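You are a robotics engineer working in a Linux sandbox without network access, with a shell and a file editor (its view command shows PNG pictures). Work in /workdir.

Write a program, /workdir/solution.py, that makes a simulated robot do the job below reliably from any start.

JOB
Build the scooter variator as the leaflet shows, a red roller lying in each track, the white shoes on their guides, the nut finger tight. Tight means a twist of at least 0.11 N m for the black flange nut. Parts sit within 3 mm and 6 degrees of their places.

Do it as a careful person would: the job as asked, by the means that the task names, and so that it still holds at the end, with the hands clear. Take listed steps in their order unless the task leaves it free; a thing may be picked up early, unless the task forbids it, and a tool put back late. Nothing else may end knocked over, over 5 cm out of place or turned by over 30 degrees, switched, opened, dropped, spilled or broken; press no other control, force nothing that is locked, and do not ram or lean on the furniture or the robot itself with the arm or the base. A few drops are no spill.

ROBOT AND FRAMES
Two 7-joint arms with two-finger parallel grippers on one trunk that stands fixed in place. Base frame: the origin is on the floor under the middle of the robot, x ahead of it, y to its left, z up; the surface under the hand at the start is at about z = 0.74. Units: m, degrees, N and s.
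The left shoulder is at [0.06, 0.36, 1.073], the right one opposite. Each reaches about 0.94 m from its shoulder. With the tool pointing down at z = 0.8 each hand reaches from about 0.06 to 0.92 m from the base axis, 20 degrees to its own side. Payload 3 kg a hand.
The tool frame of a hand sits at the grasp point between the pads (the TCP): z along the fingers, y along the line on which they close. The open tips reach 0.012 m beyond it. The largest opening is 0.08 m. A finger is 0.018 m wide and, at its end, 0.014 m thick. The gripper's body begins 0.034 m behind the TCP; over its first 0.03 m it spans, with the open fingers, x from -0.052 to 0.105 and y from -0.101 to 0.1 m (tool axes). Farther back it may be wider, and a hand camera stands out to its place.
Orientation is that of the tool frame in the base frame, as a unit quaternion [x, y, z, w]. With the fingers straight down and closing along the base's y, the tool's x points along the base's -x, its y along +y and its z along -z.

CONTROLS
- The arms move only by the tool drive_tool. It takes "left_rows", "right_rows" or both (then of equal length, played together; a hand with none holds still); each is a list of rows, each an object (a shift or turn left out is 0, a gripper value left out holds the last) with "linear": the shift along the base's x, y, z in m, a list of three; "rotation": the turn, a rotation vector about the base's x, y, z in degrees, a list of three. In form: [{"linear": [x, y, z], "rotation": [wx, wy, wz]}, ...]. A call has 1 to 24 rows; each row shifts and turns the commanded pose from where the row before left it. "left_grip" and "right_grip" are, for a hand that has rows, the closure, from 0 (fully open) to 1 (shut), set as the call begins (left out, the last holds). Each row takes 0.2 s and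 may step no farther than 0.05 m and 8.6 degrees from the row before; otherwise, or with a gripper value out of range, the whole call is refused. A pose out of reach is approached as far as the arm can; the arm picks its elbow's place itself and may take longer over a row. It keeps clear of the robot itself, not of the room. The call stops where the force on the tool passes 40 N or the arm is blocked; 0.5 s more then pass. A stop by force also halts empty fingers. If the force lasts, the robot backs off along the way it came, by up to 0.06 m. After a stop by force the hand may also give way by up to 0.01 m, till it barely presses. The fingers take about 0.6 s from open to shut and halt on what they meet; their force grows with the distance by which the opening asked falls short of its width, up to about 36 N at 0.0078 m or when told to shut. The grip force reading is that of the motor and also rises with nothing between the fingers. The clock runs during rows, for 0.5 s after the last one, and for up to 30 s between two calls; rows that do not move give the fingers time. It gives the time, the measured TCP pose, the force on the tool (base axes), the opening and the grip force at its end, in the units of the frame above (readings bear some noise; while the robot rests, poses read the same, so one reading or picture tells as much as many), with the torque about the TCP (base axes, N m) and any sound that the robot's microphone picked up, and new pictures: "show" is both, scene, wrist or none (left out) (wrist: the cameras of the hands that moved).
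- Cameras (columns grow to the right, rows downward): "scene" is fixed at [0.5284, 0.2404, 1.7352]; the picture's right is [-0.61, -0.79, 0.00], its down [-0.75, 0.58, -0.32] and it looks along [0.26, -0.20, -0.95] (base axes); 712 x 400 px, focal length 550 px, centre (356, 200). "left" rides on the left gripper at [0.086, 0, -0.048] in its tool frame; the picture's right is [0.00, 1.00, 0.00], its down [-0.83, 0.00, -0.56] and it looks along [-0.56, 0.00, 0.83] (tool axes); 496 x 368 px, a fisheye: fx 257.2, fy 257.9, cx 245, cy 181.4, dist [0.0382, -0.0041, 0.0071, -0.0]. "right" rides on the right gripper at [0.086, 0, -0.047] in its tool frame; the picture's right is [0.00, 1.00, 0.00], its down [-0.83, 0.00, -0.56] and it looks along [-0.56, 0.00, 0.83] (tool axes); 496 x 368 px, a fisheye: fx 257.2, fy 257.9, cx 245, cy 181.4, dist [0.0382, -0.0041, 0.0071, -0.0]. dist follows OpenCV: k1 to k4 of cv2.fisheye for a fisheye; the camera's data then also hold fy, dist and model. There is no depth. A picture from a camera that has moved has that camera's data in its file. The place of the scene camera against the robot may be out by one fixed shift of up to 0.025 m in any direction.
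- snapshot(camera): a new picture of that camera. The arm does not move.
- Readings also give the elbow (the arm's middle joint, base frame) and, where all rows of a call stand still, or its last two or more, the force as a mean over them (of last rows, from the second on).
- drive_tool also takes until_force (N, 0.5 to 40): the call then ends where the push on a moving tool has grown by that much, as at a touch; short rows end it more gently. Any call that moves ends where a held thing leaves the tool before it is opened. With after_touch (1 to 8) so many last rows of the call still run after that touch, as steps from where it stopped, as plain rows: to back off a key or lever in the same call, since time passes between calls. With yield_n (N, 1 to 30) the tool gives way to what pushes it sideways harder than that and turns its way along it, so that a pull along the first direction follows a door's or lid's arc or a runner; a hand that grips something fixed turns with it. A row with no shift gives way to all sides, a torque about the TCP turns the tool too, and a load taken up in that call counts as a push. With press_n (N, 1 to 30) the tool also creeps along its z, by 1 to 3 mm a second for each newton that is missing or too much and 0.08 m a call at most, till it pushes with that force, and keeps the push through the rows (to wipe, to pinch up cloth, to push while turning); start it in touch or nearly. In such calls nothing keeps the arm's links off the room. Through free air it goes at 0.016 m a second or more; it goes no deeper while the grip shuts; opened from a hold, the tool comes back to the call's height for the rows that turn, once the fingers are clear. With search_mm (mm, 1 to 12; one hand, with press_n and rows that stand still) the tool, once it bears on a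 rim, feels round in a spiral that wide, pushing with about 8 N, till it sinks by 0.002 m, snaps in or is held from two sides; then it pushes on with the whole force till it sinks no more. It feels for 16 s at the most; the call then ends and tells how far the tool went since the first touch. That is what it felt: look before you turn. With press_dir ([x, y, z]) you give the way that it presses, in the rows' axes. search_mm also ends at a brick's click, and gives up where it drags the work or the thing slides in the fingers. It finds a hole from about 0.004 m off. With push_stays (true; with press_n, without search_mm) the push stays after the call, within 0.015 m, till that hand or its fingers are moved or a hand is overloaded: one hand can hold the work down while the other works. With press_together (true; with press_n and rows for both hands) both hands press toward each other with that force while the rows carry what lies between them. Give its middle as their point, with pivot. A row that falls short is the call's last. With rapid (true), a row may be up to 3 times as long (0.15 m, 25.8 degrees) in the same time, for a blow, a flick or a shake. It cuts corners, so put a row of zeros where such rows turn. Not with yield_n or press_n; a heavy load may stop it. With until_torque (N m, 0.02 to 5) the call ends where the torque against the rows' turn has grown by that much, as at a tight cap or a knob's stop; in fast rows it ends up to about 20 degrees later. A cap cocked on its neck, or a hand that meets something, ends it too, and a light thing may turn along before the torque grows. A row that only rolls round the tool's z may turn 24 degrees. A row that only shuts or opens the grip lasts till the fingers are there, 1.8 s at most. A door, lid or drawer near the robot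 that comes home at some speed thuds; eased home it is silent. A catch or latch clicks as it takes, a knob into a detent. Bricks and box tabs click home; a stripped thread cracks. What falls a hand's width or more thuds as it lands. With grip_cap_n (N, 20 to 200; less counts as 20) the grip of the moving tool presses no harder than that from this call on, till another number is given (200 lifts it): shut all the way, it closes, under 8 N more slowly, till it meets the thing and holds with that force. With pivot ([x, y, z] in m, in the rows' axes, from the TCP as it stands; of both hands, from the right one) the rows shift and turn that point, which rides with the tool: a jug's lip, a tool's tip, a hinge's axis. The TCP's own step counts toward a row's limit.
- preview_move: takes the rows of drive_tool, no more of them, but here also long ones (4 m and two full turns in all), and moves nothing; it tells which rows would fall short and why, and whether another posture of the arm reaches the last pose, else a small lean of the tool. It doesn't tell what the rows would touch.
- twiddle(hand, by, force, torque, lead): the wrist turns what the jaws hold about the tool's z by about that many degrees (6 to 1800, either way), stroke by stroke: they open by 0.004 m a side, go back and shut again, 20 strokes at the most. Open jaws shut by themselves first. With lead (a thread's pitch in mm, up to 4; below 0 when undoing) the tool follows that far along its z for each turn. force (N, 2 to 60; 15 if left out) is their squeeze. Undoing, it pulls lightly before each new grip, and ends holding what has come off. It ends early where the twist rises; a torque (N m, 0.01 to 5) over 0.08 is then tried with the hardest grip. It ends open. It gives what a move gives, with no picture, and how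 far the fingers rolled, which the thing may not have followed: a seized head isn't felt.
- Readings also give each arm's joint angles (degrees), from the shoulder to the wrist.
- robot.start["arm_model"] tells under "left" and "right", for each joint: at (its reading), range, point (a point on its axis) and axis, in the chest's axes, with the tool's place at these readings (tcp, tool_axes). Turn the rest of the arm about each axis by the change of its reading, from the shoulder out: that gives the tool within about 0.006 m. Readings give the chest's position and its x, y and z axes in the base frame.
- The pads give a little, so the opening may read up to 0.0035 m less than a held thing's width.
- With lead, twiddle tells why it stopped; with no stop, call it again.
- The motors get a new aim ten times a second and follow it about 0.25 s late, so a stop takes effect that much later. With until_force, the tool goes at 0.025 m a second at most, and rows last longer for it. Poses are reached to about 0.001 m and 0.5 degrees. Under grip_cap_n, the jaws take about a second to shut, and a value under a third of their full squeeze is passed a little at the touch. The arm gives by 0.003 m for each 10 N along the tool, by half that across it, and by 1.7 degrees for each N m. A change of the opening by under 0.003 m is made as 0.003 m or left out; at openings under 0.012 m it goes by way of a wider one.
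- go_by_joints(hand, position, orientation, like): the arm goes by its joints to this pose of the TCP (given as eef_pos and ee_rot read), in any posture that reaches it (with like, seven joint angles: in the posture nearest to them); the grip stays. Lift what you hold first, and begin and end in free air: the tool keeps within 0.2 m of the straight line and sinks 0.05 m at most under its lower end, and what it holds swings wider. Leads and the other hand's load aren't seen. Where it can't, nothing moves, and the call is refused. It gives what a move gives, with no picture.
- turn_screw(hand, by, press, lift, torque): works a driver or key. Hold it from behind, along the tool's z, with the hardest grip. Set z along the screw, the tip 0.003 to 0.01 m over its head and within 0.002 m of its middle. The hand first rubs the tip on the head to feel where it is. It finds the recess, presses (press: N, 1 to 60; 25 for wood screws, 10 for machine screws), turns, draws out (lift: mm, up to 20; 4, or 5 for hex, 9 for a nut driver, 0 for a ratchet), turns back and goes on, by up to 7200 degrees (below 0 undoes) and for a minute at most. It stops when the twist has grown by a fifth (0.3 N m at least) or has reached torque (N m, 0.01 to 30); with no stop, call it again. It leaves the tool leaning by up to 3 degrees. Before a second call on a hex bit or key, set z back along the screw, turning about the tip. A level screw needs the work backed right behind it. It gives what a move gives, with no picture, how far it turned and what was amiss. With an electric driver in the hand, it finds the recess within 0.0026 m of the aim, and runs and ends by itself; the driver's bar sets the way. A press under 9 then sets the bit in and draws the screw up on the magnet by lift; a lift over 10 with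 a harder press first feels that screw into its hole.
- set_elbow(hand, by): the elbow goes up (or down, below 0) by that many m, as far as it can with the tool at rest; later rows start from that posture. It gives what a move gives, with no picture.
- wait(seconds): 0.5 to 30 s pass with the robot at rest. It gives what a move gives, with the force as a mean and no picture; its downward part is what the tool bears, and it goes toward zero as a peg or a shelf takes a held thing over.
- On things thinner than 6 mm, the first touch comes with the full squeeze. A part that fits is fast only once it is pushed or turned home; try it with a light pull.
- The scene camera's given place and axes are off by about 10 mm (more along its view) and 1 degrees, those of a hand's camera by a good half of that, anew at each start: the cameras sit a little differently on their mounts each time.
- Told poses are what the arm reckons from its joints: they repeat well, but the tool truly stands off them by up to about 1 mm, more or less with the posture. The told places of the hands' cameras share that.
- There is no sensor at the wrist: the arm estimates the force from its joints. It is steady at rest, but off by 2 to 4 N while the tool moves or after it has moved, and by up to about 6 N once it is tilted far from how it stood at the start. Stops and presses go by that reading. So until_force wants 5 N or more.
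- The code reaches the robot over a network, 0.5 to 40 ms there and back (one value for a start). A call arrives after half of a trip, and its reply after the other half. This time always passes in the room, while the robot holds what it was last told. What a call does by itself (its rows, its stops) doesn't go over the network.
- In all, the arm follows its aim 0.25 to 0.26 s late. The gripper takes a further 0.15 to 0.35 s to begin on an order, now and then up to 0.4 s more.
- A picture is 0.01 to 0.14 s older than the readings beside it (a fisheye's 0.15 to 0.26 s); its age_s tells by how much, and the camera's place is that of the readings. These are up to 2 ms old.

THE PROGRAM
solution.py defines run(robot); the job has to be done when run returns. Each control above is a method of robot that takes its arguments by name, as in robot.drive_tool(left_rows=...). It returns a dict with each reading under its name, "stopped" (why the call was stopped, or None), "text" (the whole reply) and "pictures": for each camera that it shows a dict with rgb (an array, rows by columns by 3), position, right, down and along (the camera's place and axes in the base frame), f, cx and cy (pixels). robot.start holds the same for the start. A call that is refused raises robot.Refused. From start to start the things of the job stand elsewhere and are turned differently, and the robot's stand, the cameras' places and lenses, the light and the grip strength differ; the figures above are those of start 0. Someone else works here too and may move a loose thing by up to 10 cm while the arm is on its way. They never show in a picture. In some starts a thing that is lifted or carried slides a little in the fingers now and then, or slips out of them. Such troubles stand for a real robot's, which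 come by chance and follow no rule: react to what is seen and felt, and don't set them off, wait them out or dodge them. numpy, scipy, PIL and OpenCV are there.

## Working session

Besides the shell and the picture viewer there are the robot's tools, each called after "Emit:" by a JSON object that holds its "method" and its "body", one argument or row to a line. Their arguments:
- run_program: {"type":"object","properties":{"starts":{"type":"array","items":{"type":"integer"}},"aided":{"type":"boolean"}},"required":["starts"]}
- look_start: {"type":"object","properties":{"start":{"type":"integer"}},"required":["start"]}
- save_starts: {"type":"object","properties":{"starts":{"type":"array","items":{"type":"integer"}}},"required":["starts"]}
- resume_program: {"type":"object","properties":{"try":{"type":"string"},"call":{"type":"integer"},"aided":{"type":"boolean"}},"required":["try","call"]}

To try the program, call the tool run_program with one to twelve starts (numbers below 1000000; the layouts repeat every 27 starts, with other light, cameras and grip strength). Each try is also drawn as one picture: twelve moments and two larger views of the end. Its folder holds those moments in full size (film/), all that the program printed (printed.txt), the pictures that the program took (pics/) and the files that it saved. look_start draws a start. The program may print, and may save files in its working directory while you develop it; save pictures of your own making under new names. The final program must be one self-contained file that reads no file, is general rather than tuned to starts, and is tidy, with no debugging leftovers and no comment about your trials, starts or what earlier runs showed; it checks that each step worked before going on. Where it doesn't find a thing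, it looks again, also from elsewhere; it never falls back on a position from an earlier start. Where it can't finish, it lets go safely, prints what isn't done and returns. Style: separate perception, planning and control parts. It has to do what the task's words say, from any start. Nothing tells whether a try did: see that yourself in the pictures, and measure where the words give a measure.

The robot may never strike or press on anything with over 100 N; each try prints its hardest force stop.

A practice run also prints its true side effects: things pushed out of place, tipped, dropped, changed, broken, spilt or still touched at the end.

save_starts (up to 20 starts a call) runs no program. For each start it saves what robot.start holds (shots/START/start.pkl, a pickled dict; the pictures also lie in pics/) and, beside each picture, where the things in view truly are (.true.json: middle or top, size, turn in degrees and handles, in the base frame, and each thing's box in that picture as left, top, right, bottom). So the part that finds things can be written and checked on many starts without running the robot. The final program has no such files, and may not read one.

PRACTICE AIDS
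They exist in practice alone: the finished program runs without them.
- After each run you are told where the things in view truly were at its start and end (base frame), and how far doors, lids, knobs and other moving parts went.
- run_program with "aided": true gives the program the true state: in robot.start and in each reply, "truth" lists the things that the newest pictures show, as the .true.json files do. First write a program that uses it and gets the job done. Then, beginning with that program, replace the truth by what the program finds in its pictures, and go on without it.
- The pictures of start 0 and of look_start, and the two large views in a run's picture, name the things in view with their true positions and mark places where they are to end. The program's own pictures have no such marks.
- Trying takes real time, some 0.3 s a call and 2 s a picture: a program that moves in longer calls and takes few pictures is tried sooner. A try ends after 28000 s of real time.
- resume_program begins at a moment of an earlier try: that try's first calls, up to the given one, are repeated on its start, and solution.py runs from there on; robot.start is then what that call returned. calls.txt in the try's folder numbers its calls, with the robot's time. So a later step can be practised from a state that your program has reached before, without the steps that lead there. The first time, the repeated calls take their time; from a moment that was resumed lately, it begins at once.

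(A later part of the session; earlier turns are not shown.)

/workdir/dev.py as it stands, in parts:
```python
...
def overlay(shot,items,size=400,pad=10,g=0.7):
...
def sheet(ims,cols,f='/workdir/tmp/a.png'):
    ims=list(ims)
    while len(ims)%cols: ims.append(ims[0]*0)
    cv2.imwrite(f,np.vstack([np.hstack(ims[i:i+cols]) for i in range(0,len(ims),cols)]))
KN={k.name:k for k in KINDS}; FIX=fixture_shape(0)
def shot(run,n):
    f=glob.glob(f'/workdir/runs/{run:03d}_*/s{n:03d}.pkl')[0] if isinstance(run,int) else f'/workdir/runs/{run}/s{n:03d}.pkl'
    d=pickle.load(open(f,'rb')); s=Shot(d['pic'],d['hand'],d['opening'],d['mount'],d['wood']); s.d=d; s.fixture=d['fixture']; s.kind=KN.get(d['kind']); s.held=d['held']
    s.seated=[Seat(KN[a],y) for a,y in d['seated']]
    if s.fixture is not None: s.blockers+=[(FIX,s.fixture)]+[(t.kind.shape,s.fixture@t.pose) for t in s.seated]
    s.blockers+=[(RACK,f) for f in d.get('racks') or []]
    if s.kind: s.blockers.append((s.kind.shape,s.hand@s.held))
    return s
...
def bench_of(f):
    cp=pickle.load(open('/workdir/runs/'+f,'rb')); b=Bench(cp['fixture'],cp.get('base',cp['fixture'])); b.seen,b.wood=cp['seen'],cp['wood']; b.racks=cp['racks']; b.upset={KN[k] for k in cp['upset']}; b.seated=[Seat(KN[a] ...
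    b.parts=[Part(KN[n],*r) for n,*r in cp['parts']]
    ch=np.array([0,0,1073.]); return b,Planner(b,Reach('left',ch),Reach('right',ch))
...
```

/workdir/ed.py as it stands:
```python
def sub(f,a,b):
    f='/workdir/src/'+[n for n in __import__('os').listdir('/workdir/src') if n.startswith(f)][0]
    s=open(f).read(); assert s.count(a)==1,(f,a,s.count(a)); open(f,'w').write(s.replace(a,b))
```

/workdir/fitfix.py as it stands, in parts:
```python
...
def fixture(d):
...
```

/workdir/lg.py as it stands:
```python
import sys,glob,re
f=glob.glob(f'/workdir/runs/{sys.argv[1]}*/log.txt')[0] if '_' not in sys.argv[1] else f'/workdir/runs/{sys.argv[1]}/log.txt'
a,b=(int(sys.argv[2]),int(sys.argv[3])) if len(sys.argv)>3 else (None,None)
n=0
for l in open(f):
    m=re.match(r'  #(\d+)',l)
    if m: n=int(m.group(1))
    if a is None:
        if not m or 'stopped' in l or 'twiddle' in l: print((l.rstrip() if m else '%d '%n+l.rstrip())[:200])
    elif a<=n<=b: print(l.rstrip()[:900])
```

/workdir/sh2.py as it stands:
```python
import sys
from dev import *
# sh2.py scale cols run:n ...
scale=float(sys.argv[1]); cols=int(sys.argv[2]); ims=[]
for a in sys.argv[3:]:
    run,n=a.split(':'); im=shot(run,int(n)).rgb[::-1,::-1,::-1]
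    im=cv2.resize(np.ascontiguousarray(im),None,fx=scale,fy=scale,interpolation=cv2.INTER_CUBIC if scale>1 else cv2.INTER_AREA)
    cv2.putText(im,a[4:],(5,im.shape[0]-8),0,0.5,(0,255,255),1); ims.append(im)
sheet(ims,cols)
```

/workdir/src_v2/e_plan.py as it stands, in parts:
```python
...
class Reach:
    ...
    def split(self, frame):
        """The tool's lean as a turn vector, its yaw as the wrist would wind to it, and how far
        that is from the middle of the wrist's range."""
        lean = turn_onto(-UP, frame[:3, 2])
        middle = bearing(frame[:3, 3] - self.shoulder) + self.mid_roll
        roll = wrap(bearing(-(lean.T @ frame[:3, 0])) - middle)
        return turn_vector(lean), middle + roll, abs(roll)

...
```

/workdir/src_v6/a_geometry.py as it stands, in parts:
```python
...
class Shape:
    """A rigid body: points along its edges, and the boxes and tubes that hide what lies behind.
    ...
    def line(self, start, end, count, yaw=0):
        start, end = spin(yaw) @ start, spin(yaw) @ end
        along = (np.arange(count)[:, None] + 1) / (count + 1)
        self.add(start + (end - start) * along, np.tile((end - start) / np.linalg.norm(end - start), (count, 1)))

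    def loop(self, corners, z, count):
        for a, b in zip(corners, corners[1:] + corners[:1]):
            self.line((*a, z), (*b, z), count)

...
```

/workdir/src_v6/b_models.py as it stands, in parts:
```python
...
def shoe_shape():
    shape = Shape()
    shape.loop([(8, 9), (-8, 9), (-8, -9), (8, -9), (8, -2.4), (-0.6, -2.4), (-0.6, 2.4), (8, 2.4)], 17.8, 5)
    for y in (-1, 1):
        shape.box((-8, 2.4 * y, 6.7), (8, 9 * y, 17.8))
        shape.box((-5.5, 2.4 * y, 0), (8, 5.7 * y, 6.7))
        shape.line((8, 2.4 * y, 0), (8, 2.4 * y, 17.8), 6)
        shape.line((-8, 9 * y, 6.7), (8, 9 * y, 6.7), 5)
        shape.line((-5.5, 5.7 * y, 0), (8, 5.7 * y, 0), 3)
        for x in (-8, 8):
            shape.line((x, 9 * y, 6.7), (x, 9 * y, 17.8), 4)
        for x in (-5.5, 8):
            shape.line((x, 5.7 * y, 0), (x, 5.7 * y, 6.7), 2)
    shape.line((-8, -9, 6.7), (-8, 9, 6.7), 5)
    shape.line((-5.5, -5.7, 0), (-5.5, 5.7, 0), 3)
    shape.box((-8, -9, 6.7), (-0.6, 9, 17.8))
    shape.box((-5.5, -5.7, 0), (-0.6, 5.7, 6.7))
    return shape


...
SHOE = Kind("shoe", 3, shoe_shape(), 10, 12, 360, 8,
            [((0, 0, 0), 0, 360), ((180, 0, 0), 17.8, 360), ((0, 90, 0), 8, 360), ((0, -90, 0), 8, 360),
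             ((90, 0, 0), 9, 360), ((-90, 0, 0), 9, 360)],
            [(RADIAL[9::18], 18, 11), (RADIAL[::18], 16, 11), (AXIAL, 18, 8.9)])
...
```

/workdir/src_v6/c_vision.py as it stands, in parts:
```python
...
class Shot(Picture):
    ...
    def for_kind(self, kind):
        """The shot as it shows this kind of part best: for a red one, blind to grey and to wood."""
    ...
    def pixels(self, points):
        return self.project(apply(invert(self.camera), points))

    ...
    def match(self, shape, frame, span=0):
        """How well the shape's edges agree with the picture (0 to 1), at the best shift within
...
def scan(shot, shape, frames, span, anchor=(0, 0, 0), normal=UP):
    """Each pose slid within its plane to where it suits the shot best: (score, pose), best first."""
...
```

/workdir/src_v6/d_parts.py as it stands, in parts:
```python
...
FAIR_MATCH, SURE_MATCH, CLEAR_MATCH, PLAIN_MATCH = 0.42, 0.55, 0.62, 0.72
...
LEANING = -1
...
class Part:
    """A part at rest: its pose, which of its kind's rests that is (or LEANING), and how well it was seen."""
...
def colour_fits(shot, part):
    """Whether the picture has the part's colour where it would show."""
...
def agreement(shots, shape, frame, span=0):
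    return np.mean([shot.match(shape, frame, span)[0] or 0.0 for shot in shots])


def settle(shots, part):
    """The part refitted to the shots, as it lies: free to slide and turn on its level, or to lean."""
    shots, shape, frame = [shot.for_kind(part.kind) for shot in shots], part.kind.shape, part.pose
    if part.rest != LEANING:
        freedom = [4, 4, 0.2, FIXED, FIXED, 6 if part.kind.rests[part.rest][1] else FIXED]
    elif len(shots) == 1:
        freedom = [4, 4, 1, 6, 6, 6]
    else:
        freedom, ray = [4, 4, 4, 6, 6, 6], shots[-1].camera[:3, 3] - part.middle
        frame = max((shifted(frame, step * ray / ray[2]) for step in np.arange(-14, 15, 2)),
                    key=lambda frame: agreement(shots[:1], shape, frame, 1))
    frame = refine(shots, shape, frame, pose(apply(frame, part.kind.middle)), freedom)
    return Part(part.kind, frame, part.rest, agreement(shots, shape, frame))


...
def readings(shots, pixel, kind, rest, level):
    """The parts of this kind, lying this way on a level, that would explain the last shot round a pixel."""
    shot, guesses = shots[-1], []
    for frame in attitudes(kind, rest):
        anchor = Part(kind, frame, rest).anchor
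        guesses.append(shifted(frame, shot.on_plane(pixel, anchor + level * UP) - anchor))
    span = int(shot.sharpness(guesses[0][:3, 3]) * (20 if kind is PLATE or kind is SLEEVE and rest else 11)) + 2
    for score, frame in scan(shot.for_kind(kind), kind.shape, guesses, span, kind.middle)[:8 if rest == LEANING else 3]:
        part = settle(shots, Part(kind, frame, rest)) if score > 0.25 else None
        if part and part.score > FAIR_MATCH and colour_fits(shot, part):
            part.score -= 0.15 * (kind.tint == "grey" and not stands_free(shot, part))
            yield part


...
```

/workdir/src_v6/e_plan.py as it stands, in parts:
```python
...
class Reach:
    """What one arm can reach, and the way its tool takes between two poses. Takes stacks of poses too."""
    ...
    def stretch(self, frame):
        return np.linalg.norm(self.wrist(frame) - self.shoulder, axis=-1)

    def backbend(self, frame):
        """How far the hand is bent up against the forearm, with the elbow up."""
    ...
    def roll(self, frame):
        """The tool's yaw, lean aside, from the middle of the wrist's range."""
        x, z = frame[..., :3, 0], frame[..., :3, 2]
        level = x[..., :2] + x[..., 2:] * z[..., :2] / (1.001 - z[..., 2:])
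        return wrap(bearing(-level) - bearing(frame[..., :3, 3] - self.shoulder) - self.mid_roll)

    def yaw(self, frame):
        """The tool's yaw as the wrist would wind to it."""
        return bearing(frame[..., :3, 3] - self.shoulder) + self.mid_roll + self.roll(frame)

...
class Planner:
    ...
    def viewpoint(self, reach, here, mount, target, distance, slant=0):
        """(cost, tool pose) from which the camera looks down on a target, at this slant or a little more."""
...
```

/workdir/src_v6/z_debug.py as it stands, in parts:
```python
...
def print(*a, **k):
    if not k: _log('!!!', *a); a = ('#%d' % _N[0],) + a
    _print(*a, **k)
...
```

```bash
cd /workdir; cat > t29.py <<'EOF'
import glob,re
for f in sorted(glob.glob('runs/0*/log.txt')):
    L=open(f).read().split('\n')
    for i,l in enumerate(L):
        if 'slipped out' in l and not any('DROP' in x for x in L[max(0,i-5):i]):
            pk=[x for x in L[:i] if x.startswith('pick')][-1:]
            calls=[x for x in L[:i] if x.startswith('  #')]
            kn=[x for x in L[i:i+40] if x.startswith('known')][:1]
            print(f[5:-8],l[13:30],'|',pk[0][5:70] if pk else '')
            for c in calls[-2:]: print('     ',c[:95])
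            if kn and ('roller' in l or 'sleeve' in l): print('     ',' '.join(w for w in kn[0].split() if w[:3]==l[17:20]))
EOF
python t29.py
```

```text
016_start2 the sleeve slippe | left sleeve 0 682.3 -127.2 761.0 yaw 270 tilt -6 cant 0 skew 0 of
        #44 l 2 | 682.8 -128.7 801.9 F 0.2 -1.0 -0.5 w23.1 
        #45 l 16 | 743.2 -17.9 864.7 F -0.1 1.4 -0.2 w0.0 stopped in row 9 (left hand): the held thin
      sle(713,-259,761)0.47
022_start10 the roller slippe | left roller 0 754.7 380.4 756.8 w14 yaw 86 tilt 0 cant 0 skew 0 o
        #88 l 2 | 754.1 384.5 785.2 F 0.8 0.3 0.6 w13.2 
        #89 l 24 | 767.9 235.2 788.2 F -0.5 0.5 1.8 w0.0 stopped in row 13 (left hand): the held thin
      rol(854,280,757)0.74 rol(765,354,757)0.83 rol(854,330,757)0.76 rol(857,380,757)0.75 rol(919,183,757)0.77
022_start10 the roller slippe | left roller 0 799.8 203.9 748.8 w14 yaw 30 tilt 0 cant 0 skew 0 o
        #203 l 2 | 803.8 207.0 776.2 F 1.5 -0.4 0.8 w13.2 
        #204 l 24 | 803.2 121.3 836.7 F 1.2 0.4 0.5 w0.0 stopped in row 19 (left hand): the held thin
      
022_start10 the ramp plate sl | right ramp plate 0 897.9 -90.7 742.8 w24 yaw 195 tilt 44 cant 0 s
        #251 r 2 | 894.2 -91.3 777.8 F -1.2 4.2 -2.0 w23.2 
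        #252 r 23 | 880.6 -86.2 807.7 F -2.6 2.7 -0.4 w0.0 stopped in row 3 (right hand): the held th
022_start2 the ramp plate sl | left ramp plate 0 640.7 -117.0 742.9 w24 yaw -120 tilt 0 cant 0 s
        #202 l 2 | 641.3 -118.6 775.3 F -0.1 1.1 -1.4 w23.7 
        #203 l 19 | 678.8 -72.2 796.6 F -0.7 -1.2 1.4 w0.0 stopped in row 5 (left hand): the held thi
022_start6 the roller slippe | left roller 0 855.2 328.6 757.1 w14 yaw -93 tilt 0 cant -6 skew 0
        #145 l 2 | 854.2 335.0 785.0 F -0.2 -0.1 -0.4 w13.3 
        #146 l 23 | 825.7 212.9 784.2 F -1.3 0.1 0.3 w0.0 stopped in row 8 (left hand): the held thin
      rol(855,378,757)0.75 rol1(827,244,755)1.01
022_start6 the ramp plate sl | right ramp plate 0 851.2 -156.7 743.1 w24 yaw -29 tilt -20 cant 0
        #240 r 2 | 848.9 -155.6 777.1 F -1.0 -0.2 -3.0 w22.8 
        #241 r 17 | 625.3 -19.2 775.9 F -0.2 0.6 -2.1 w0.0 stopped in row 17 (right hand): the held t
022_start6 the shoe slipped  | right shoe 0 706.2 -268.8 750.2 w18 yaw -16 tilt 0 cant 0 skew 0 
        #340 r 2 | 706.2 -268.7 774.3 F 0.5 -0.3 -1.4 w17.7 
        #341 r 9 | 608.8 -180.7 772.4 F 0.5 -1.6 0.7 w0.0 stopped in row 9 (right hand): the held thi
025_start10 the nut slipped o | left nut 0 659.8 -128.1 745.8 w17 yaw -120 tilt 0 cant 0 skew 0 o
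        #332 l 2 | 659.0 -127.3 774.9 F 0.9 -0.3 0.9 w16.4 
        #333 l 18 | 727.9 -23.9 827.4 F -0.8 0.2 1.8 w0.0 stopped in row 10 (left hand): the held thi
026_start0 the roller slippe | left roller 1 644.5 287.4 747.1 w18 yaw -180 tilt 0 cant 0 skew 0
        #617 l 3 | 644.8 287.5 771.1 F -0.9 -0.9 0.5 w16.8 
        #618 l 9 til_force=6 | 646.0 285.0 766.8 F -0.5 1.2 0.3 w0.0 stopped in row 5 (left hand): th
      rol(790,27,791)0.42 rol(757,52,791)0.54 rol1(643,293,747)0.98 rol(806,77,791)0.47 rol(755,87,798)0.49 rol(775,99,791)0.52
027_start0 the sleeve slippe | left sleeve 0 726.0 29.5 771.2 w24 yaw -150 tilt 0 cant 0 skew 0 
        #73 l 1 show=wrist | 726.4 29.5 791.9 F -0.5 0.7 -0.2 w23.5 
        #74 l 2 | 726.1 29.4 810.2 F -1.3 -0.4 -2.4 w0.0 stopped in row 2 (left hand): the held thing
      
030_start29 the roller slippe | left roller 0 755.9 281.0 758.1 w14 yaw -92 tilt 0 cant 0 skew 0 
        #112 l 2 | 754.2 277.3 785.5 F 1.1 2.5 -1.6 w13.1 
        #113 l 17 | 766.5 202.7 790.0 F -0.5 2.2 -0.8 w0.0 stopped in row 6 (left hand): the held thi
      rol(858,288,758)0.71 rol(857,330,758)0.68 rol(855,381,758)0.68 rol(876,427,750)0.87 rol(971,236,750)0.71
030_start30 the roller slippe | left roller 0 756.5 329.9 757.2 w14 yaw -87 tilt 0 cant 0 skew 0 
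        #130 l 2 | 755.9 326.2 784.8 F 0.9 -1.4 0.1 w12.9 
        #131 l 19 | 766.5 267.8 785.8 F 0.5 -2.7 0.7 w0.0 stopped in row 4 (left hand): the held thin
      rol(856,330,757)0.73 rol(856,280,757)0.70 rol(854,380,757)0.72 rol1(798,279,747)0.96 rol(756,322,757)0.78
```

```bash
cd /workdir; python lg.py 030_start27 | awk '$1>=596 && $1<=612' | grep -v "fixture\|evidence\|known" | cut -c1-170; python lg.py 030_start27 607 612 | grep "#"| cut -c1-150; python lg.py 030_start28 466 474 | cut -c1-150; python sh2.py 0.75 3 030_start27:359 030_start27:360 030_start27:368 030_start27:386 030_start27:391 030_start27:437
```

```text
597 inspect 645.9 -379.5 740.3 260
599 inspect 643.6 -136.6 752.4 150
601 inspect 910.0 -279.1 746.2 150
603 inspect 640.2 -213.3 750.2 150
605 inspect 875.9 60.5 740.3 190
607 inspect 645.9 60.5 740.3 190
609 inspect 875.9 -59.5 740.3 190
612 !!! Setback: the right hand fell short of its aim.
612 === recover shoe 0 call 612 clock 1439.2
  #607 r 1 show=wrist | 591.4 46.9 841.2 F 0.0 1.2 1.7 w79.8
  #608 r 9 ight_grip=0.0 | 820.6 -73.6 841.3 F 0.3 0.6 0.4 w79.8
  #609 r 1 show=wrist | 820.7 -73.5 842.2 F 0.4 0.9 0.9 w79.8
  #610 r 8 ight_grip=0.0 | 764.4 -71.2 841.9 F 0.5 0.9 1.3 w79.8
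  #611 r 6 ight_grip=0.0 | 730.2 -69.6 843.1 F 0.2 0.9 1.6 w79.8
  #612 r 5 ight_grip=0.0 | 708.0 -69.2 843.8 F 1.1 1.7 1.8 w79.8
  #466 l 1 show=wrist | 660.8 -129.5 862.6 F -0.9 2.2 1.3 w29.4
  #467 l 3 | 660.4 -127.7 798.8 F -0.4 1.4 0.7 w29.4
  #468 l 1 show=wrist | 660.4 -127.7 798.8 F -0.6 1.1 0.6 w29.4
 seen nut 0 661.8 -128.1 747.1 0.76 true 0.2 1.1 -1.1 yaw -89
  #469 l 2 | 662.1 -128.5 781.2 F 0.2 1.0 1.7 w29.4
  #470 l 6 til_force=8 | 661.7 -127.9 757.3 F 0.8 0.5 1.6 w29.4
  #471 l 4 left_grip=1.0 | 661.7 -127.9 757.2 F 0.9 0.5 1.6 w16.5
  #472 l 1 show=wrist | 661.7 -127.9 757.2 F 1.1 0.4 1.6 w16.5
 gripped 2.1 -0.1 0.0 / -0.0 0.2 -0.0 0.75 true -0.7 0.4 -0.1 yaw -88
  #473 l 2 | 661.5 -127.4 774.6 F -0.1 0.9 0.7 w16.5
!!! Setback: the nut sits badly in the fingers.
=== recover nut 0 call 473 clock 904.3
  #474 l 5 | 661.7 -127.4 850.9 F -1.3 0.8 1.1 w16.5
put left nut 0 661.0 -127.9 747.1Traceback (most recent call last):
  File "/workdir/sh2.py", line 6, in <module>
    run,n=a.split(':'); im=shot(run,int(n)).rgb[::-1,::-1,::-1]
                           ~~~~^^^^^^^^^^^^
  File "/workdir/dev.py", line 22, in shot
    d=pickle.load(open(f,'rb')); s=Shot(d['pic'],d['hand'],d['opening'],d['mount'],d['wood']); s.d=d; s.fixture=d['fixture']; s.kind=KN.get(d['kind']); s.held=d['held']
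                  ~~~~^^^^^^^^
FileNotFoundError: [Errno 2] No such file or directory: '/workdir/runs/030_start27/s359.pkl'
```

View /workdir/tmp/a.png

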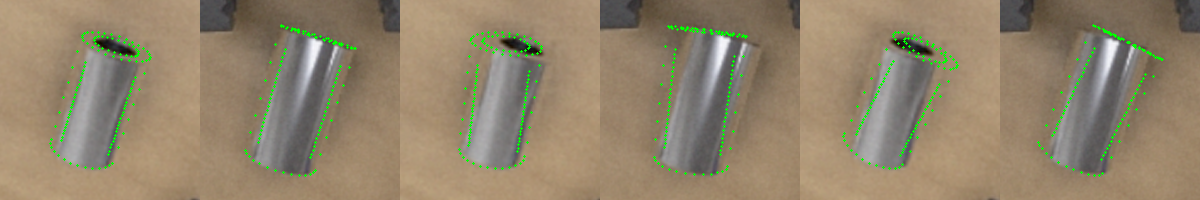

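```bash
cd /workdir; ls runs/030_start27/s3[5-9]*.pkl runs/030_start27/s40*.pkl | xargs -n1 basename | tr '\n' ' '; cat > t30.py <<'EOF'
import sys
from dev import *
run=sys.argv[1]; ims=[]; kind=SHOE
for far,near,x,y in eval(sys.argv[2]):
    S=[shot(run,far),shot(run,near)]
    px=S[1].pixels(np.array([x,y,749.]))
    res=[]
    for rest in list(range(len(kind.rests)))+[LEANING]:
        ps=list(readings(S,px,kind,rest,S[0].fixture[2,3]))
        if ps: p=max(ps,key=lambda p:p.score); res.append(p)
    res.sort(key=lambda p:-p.score)
    print(far,near,*['r%d %.2f(%s)'%(p.rest,p.score,','.join('%.2f'%s.match(kind.shape,p.pose)[0] for s in S)) for p in res])
    for s in S:
        ims.append(overlay(s,[(Shape(),res[0].pose),(kind.shape,res[0].pose)][1:],200,g=1.3))
    ims.append(overlay(S[1],[(kind.shape,res[1].pose)],200,g=1.3))
sheet(ims,6)
EOF
python t30.py 030_start27 "[(358,360,640,-214),(366,368,640,-214),(384,386,642,-135),(389,391,642,-135)]"
```

```text
s353.pkl s355.pkl s358.pkl s360.pkl s362.pkl s364.pkl s366.pkl s368.pkl s371.pkl s373.pkl s384.pkl s386.pkl s389.pkl s391.pkl s394.pkl s396.pkl s398.pkl s400.pkl s402.pkl s404.pkl s406.pkl s408.pkl 358 360 r1 0.70(0.64,0.75) r5 0.62(0.64,0.59) r-1 0.61(0.53,0.70) r0 0.57(0.58,0.55) r4 0.55(0.59,0.52) r2 0.55(0.53,0.58) r3 0.49(0.51,0.47)
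366 368 r-1 0.66(0.52,0.80) r0 0.62(0.57,0.68) r1 0.59(0.55,0.63) r5 0.57(0.51,0.62) r4 0.53(0.50,0.56)
384 386 r-1 0.70(0.71,0.69) r1 0.56(0.51,0.61) r5 0.55(0.48,0.61) r2 0.45(0.30,0.60) r0 0.43(0.41,0.46)
389 391 r5 0.67(0.61,0.72) r-1 0.66(0.60,0.72) r4 0.53(0.53,0.54)
```

View /workdir/tmp/a.png

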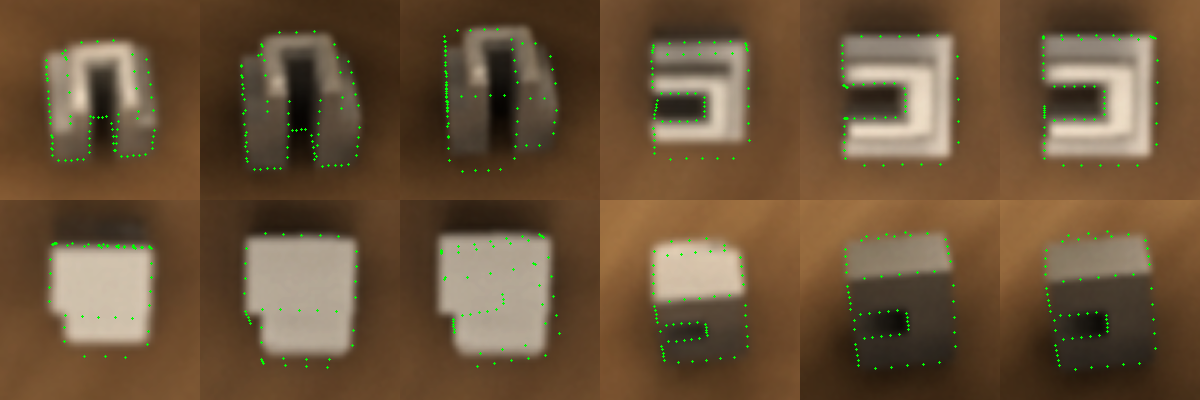

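```bash
cd /workdir; sed -n '606,613p' runs/030_start27/calls.txt | cut -c1-260; ls runs/030_start27 | grep -v "^s[0-9]" | tr '\n' ' '; ls runs/030_start27/pics | tail -3; python - <<'EOF'
from dev import *
for n in (605,607,609):
    s=shot('030_start27',n); r=Reach('right',np.array([0,0,1073.])); print(n,s.hand[:3,3],s.hand[:3,2],'yaw %.0f roll %.0f stretch %.0f bb %.0f'%(r.yaw(s.hand),r.roll(s.hand),r.stretch(s.hand),r.backbend(s.hand)))
b,P=bench_of('030_start27/cp612.pkl')
for t in ((645,-59),(645,-219),(645,180)):
  c,f=P.viewpoint(r,s.hand,s.mount,np.array([*t,740.]),190); print(t,c,f[:3,3],f[:3,2],'yaw %.0f roll %.0f stretch %.0f bb %.0f'%(r.yaw(f),r.roll(f),r.stretch(f),r.backbend(f)))
EOF
```

```text
606 1430.8 s drive_tool
607 1431.5 s drive_tool
608 1434.0 s drive_tool
609 1434.7 s drive_tool
610 1437.4 s drive_tool
611 1438.3 s drive_tool
612 1439.2 s drive_tool
613 1440.3 s drive_tool
calls.txt cp041.pkl cp068.pkl cp088.pkl cp108.pkl cp128.pkl cp147.pkl cp159.pkl cp167.pkl cp190.pkl cp201.pkl cp209.pkl cp245.pkl cp289.pkl cp311.pkl cp323.pkl cp333.pkl cp345.pkl cp355.pkl cp550.pkl cp560.pkl cp612.pkl cp625.pkl cp669.pkl cp682.pkl cp726.pkl film film.png log.txt pics printed.txt solution.py 787_right.png
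789_right.json
789_right.png
605 [819.93  47.65 840.27] [ 0.53  0.19 -0.83] yaw 200 roll 127 stretch 683 bb -18
607 [590.52  47.11 840.69] [ 0.53  0.19 -0.83] yaw 200 roll 117 stretch 496 bb 8
609 [819.81 -73.27 841.29] [ 0.53  0.19 -0.83] yaw 200 roll 134 stretch 633 bb -8
(645, -59) 0.5740611058424985 [590.36 -72.8  841.06] [ 0.53  0.19 -0.83] yaw 200 roll 127 stretch 429 bb 17
(645, -219) 0.7746138377458139 [ 588.94 -213.28  841.06] [ 0.56 -0.   -0.83] yaw 180 roll 119 stretch 379 bb 21
(645, 180) 0.8295567390322597 [590.36 166.2  841.06] [ 0.53  0.19 -0.83] yaw 200 roll 110 stretch 576 bb -4
```

```bash
cd /workdir; cp solution.py tmp/keep.py; cat > solution.py <<'EOF'
def run(robot):
    print(robot.start['right_joint angles'], robot.start['left_eef_pos'], robot.start['right_elbow'], robot.start['left_elbow'])
    rows=[{"linear":[-0.038,0,0]}]*6+[{"linear":[0,0,0]}]*2
    print(robot.preview_move(right_rows=rows)['text'])
    r=robot.drive_tool(right_rows=rows)
    print([l for l in r['text'].split('\n') if not l.startswith('left')])
EOF
```

```text
(no output)
```

Emit:
{"method": "resume_program", "body": {
  "try": "030_start27",
  "call": 609
}}

```text
start 27: the program ran to its end; ended at 1436 s after 2 calls; force stops 0; side effects: none; picture: runs/031_start27/film.png
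truly, at the start (base frame, m): pulley sleeve middle [0.665, -0.001, 0.761], turned -65.0 degrees; ramp plate middle [0.869, -0.165, 0.747], turned -63.0 degrees; red roller weight middle [0.755, 0.38, 0.757], turned -90.0 degrees; red roller weight middle [0.755, 0.33, 0.757], turned -90.0 degrees; red roller weight middle [0.755, 0.28, 0.757], turned -90.0 degrees; red roller weight middle [0.855, 0.38, 0.757], turned -90.0 degrees; red roller weight middle [0.848, 0.33, 0.757], turned -90.0 degrees; red roller weight middle [0.855, 0.28, 0.757], turned -90.0 degrees; white guide shoe middle [0.679, -0.193, 0.749], turned -14.0 degrees; white guide shoe middle [0.664, -0.239, 0.749], turned 26.0 degrees; white guide shoe middle [0.741, -0.312, 0.749], turned 25.0 degrees; black flange nut middle [0.91, -0.28, 0.746], turned -77.0 degrees; black damper rubber middle [0.685, -0.492, 0.754], turned -90.0 degrees
truly, at the end (base frame, m): pulley sleeve middle [0.785, 0.06, 0.773], turned -5.0 degrees; ramp plate middle [0.785, 0.06, 0.801], turned 150.0 degrees; red roller weight middle [0.807, 0.073, 0.778], turned -150.0 degrees; red roller weight middle [0.763, 0.073, 0.778], turned -30.0 degrees; red roller weight middle [0.786, 0.086, 0.778], turned -90.0 degrees; red roller weight middle [0.808, 0.047, 0.778], turned 150.0 degrees; red roller weight middle [0.762, 0.047, 0.778], turned 30.0 degrees; red roller weight middle [0.785, 0.034, 0.778], turned -90.0 degrees; white guide shoe middle [0.824, 0.06, 0.799], turned 0.0 degrees; white guide shoe middle [0.643, -0.137, 0.749], turned 29.0 degrees; white guide shoe middle [0.64, -0.214, 0.749], turned -152.0 degrees; black flange nut middle [0.91, -0.28, 0.746], turned -77.0 degrees; leaflet middle [1.078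, 0.134, 0.873], turned -91.0 degrees; black damper rubber middle [0.81, -0.492, 0.754], turned -90.0 degrees; black damper rubber middle [0.685, -0.492, 0.754], turned -90.0 degrees
[-142.9, -56.7, 161.9, 80.7, 41.2, 12.9, -206.3] [0.4995, 0.4212, 1.003] [0.3201, -0.195, 1.181] [0.1169, 0.1609, 1.326]
right hand would fall short: row 2, 4, 6 (row 2: joint 3, 7 at its end (1 is at the shoulder); short by 0.02 m and 1.0 degrees; another posture of the arm reaches the last pose)
['clock: 1435.6', 'right_eef_pos: [0.765, -0.0709, 0.8426]', 'right_ee_rot: [0.943, 0.161, 0.287, -0.045]', 'right_force: [-0.1, -0.2, 1.7]', 'right_moment: [-0.03, 0.19, -0.07]', 'right_gripper_width: 0.0798', 'right_gripper_force: 0.1', 'right_joint angles: [-139.9, -48.7, 164.2, 95.1, 43.8, 5.6, -208.9]', 'right_elbow: [0.2959, -0.191, 1.222]', 'right hand out of reach, approached as far as the arm can: row 2 (row 2: joint 3, 7 at its end (1 is at the shoulder); short by 0.02 m and 1.0 degrees)', "right joints allow a turn about the tool's z of: [340.0, 0.0]", 'chest position: [-0.0001, 0.0002, 1.073]', 'chest axes: [[1.0, 0.0, 0.0], [0.0, 1.0, 0.0], [0.0, 0.0, 1.0]]']
```

```bash
cd /workdir; python - <<'EOF'
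from ed import sub
# shoe edges
sub('b','''    shape.loop([(8, 9), (-8, 9), (-8, -9), (8, -9), (8, -2.4), (-0.6, -2.4), (-0.6, 2.4), (8, 2.4)], 17.8, 5)
''','''    for back, half, z, count in ((-8, 9, 17.8, 5), (-5.5, 5.7, 0, 3)):
        shape.loop([(8, half), (back, half), (back, -half), (8, -half), (8, -2.4), (-0.6, -2.4), (-0.6, 2.4), (8, 2.4)], z, count)
''')
sub('b','''        shape.line((-5.5, 5.7 * y, 0), (8, 5.7 * y, 0), 3)
''','''        shape.line((8, 5.7 * y, 6.7), (8, 9 * y, 6.7), 2)
''')
sub('b','''    shape.line((-5.5, -5.7, 0), (-5.5, 5.7, 0), 3)
''','')
# ranking by all shots
sub('d','''    for score, frame in scan(shot.for_kind(kind), kind.shape, guesses, span, kind.middle)[:8 if rest == LEANING else 3]:
        part = settle(shots, Part(kind, frame, rest)) if score > 0.25 else None
        if part and part.score > FAIR_MATCH and colour_fits(shot, part):''','''    frames = [frame for score, frame in scan(shot.for_kind(kind), kind.shape, guesses, span, kind.middle) if score > 0.25]
    if len(shots) > 2:
        frames = sorted(frames[:40], key=lambda frame: -agreement(shots, kind.shape, frame, 4))
    for frame in frames[:8 if rest == LEANING else 3]:
        part = settle(shots, Part(kind, frame, rest))
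        if part.score > FAIR_MATCH and colour_fits(shot, part):''')
sub('d','''    return Part(part.kind, frame, part.rest, agreement(shots, shape, frame))''','''    return Part(part.kind, frame, part.rest, agreement(shots, shape, frame, int(len(shots) > 2)))''')
EOF
cat > t30.py <<'EOF'
import sys
from dev import *
run=sys.argv[1]; ims=[]; kind=KN[sys.argv[3]] if len(sys.argv)>3 else SHOE
for *ns,x,y in eval(sys.argv[2]):
    S=[shot(run,n) for n in ns]; t0=time.time()
    px=S[-1].pixels(np.array([x,y,749.]))
    res=[]
    for rest in list(range(len(kind.rests)))+[LEANING]:
        ps=list(readings(S,px,kind,rest,S[0].fixture[2,3]))
        if ps: p=max(ps,key=lambda p:p.score); res.append(p)
    res.sort(key=lambda p:-p.score)
    print(ns,'%.0fs'%(time.time()-t0),*['r%d %.2f'%(p.rest,p.score) for p in res],'|',*['%.2f'%s.match(kind.shape,res[0].pose,1)[0] for s in S])
    for s in (S*6)[:6]: ims.append(overlay(s,[(kind.shape,res[0].pose)],200,g=1.0))
sheet(ims[-24:],6)
EOF
python t30.py 030_start27 "[(358,360,640,-214),(366,368,640,-214),(384,386,642,-135),(389,391,642,-135),(437,366,368,358,360,640,-214),(394,396,437,366,368,640,-214),(439,384,386,389,391,642,-135),(439,389,391,384,386,642,-135)]"
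```

```text
[358, 360] 8s r1 0.67 r-1 0.62 r5 0.61 r2 0.61 r4 0.56 r0 0.47 | 0.64 0.72
[366, 368] 8s r-1 0.68 r1 0.64 r0 0.63 r4 0.50 r5 0.48 | 0.55 0.85
[384, 386] 8s r-1 0.59 r5 0.55 r1 0.50 r2 0.45 r4 0.42 | 0.66 0.65
[389, 391] 9s r5 0.66 r-1 0.66 r4 0.47 | 0.61 0.72
[437, 366, 368, 358, 360] 12s r1 0.70 r-1 0.69 r0 0.63 r5 0.54 r2 0.51 r4 0.51 | 0.84 0.63 0.72 0.61 0.70
[394, 396, 437, 366, 368] 11s r1 0.72 r-1 0.70 r0 0.67 r4 0.51 r5 0.50 | 0.70 0.76 0.86 0.59 0.71
[439, 384, 386, 389, 391] 10s r5 0.68 r-1 0.67 r4 0.56 r2 0.48 | 0.88 0.49 0.70 0.61 0.70
[439, 389, 391, 384, 386] 12s r5 0.68 r-1 0.60 r4 0.56 r2 0.48 | 0.88 0.61 0.71 0.49 0.71
```

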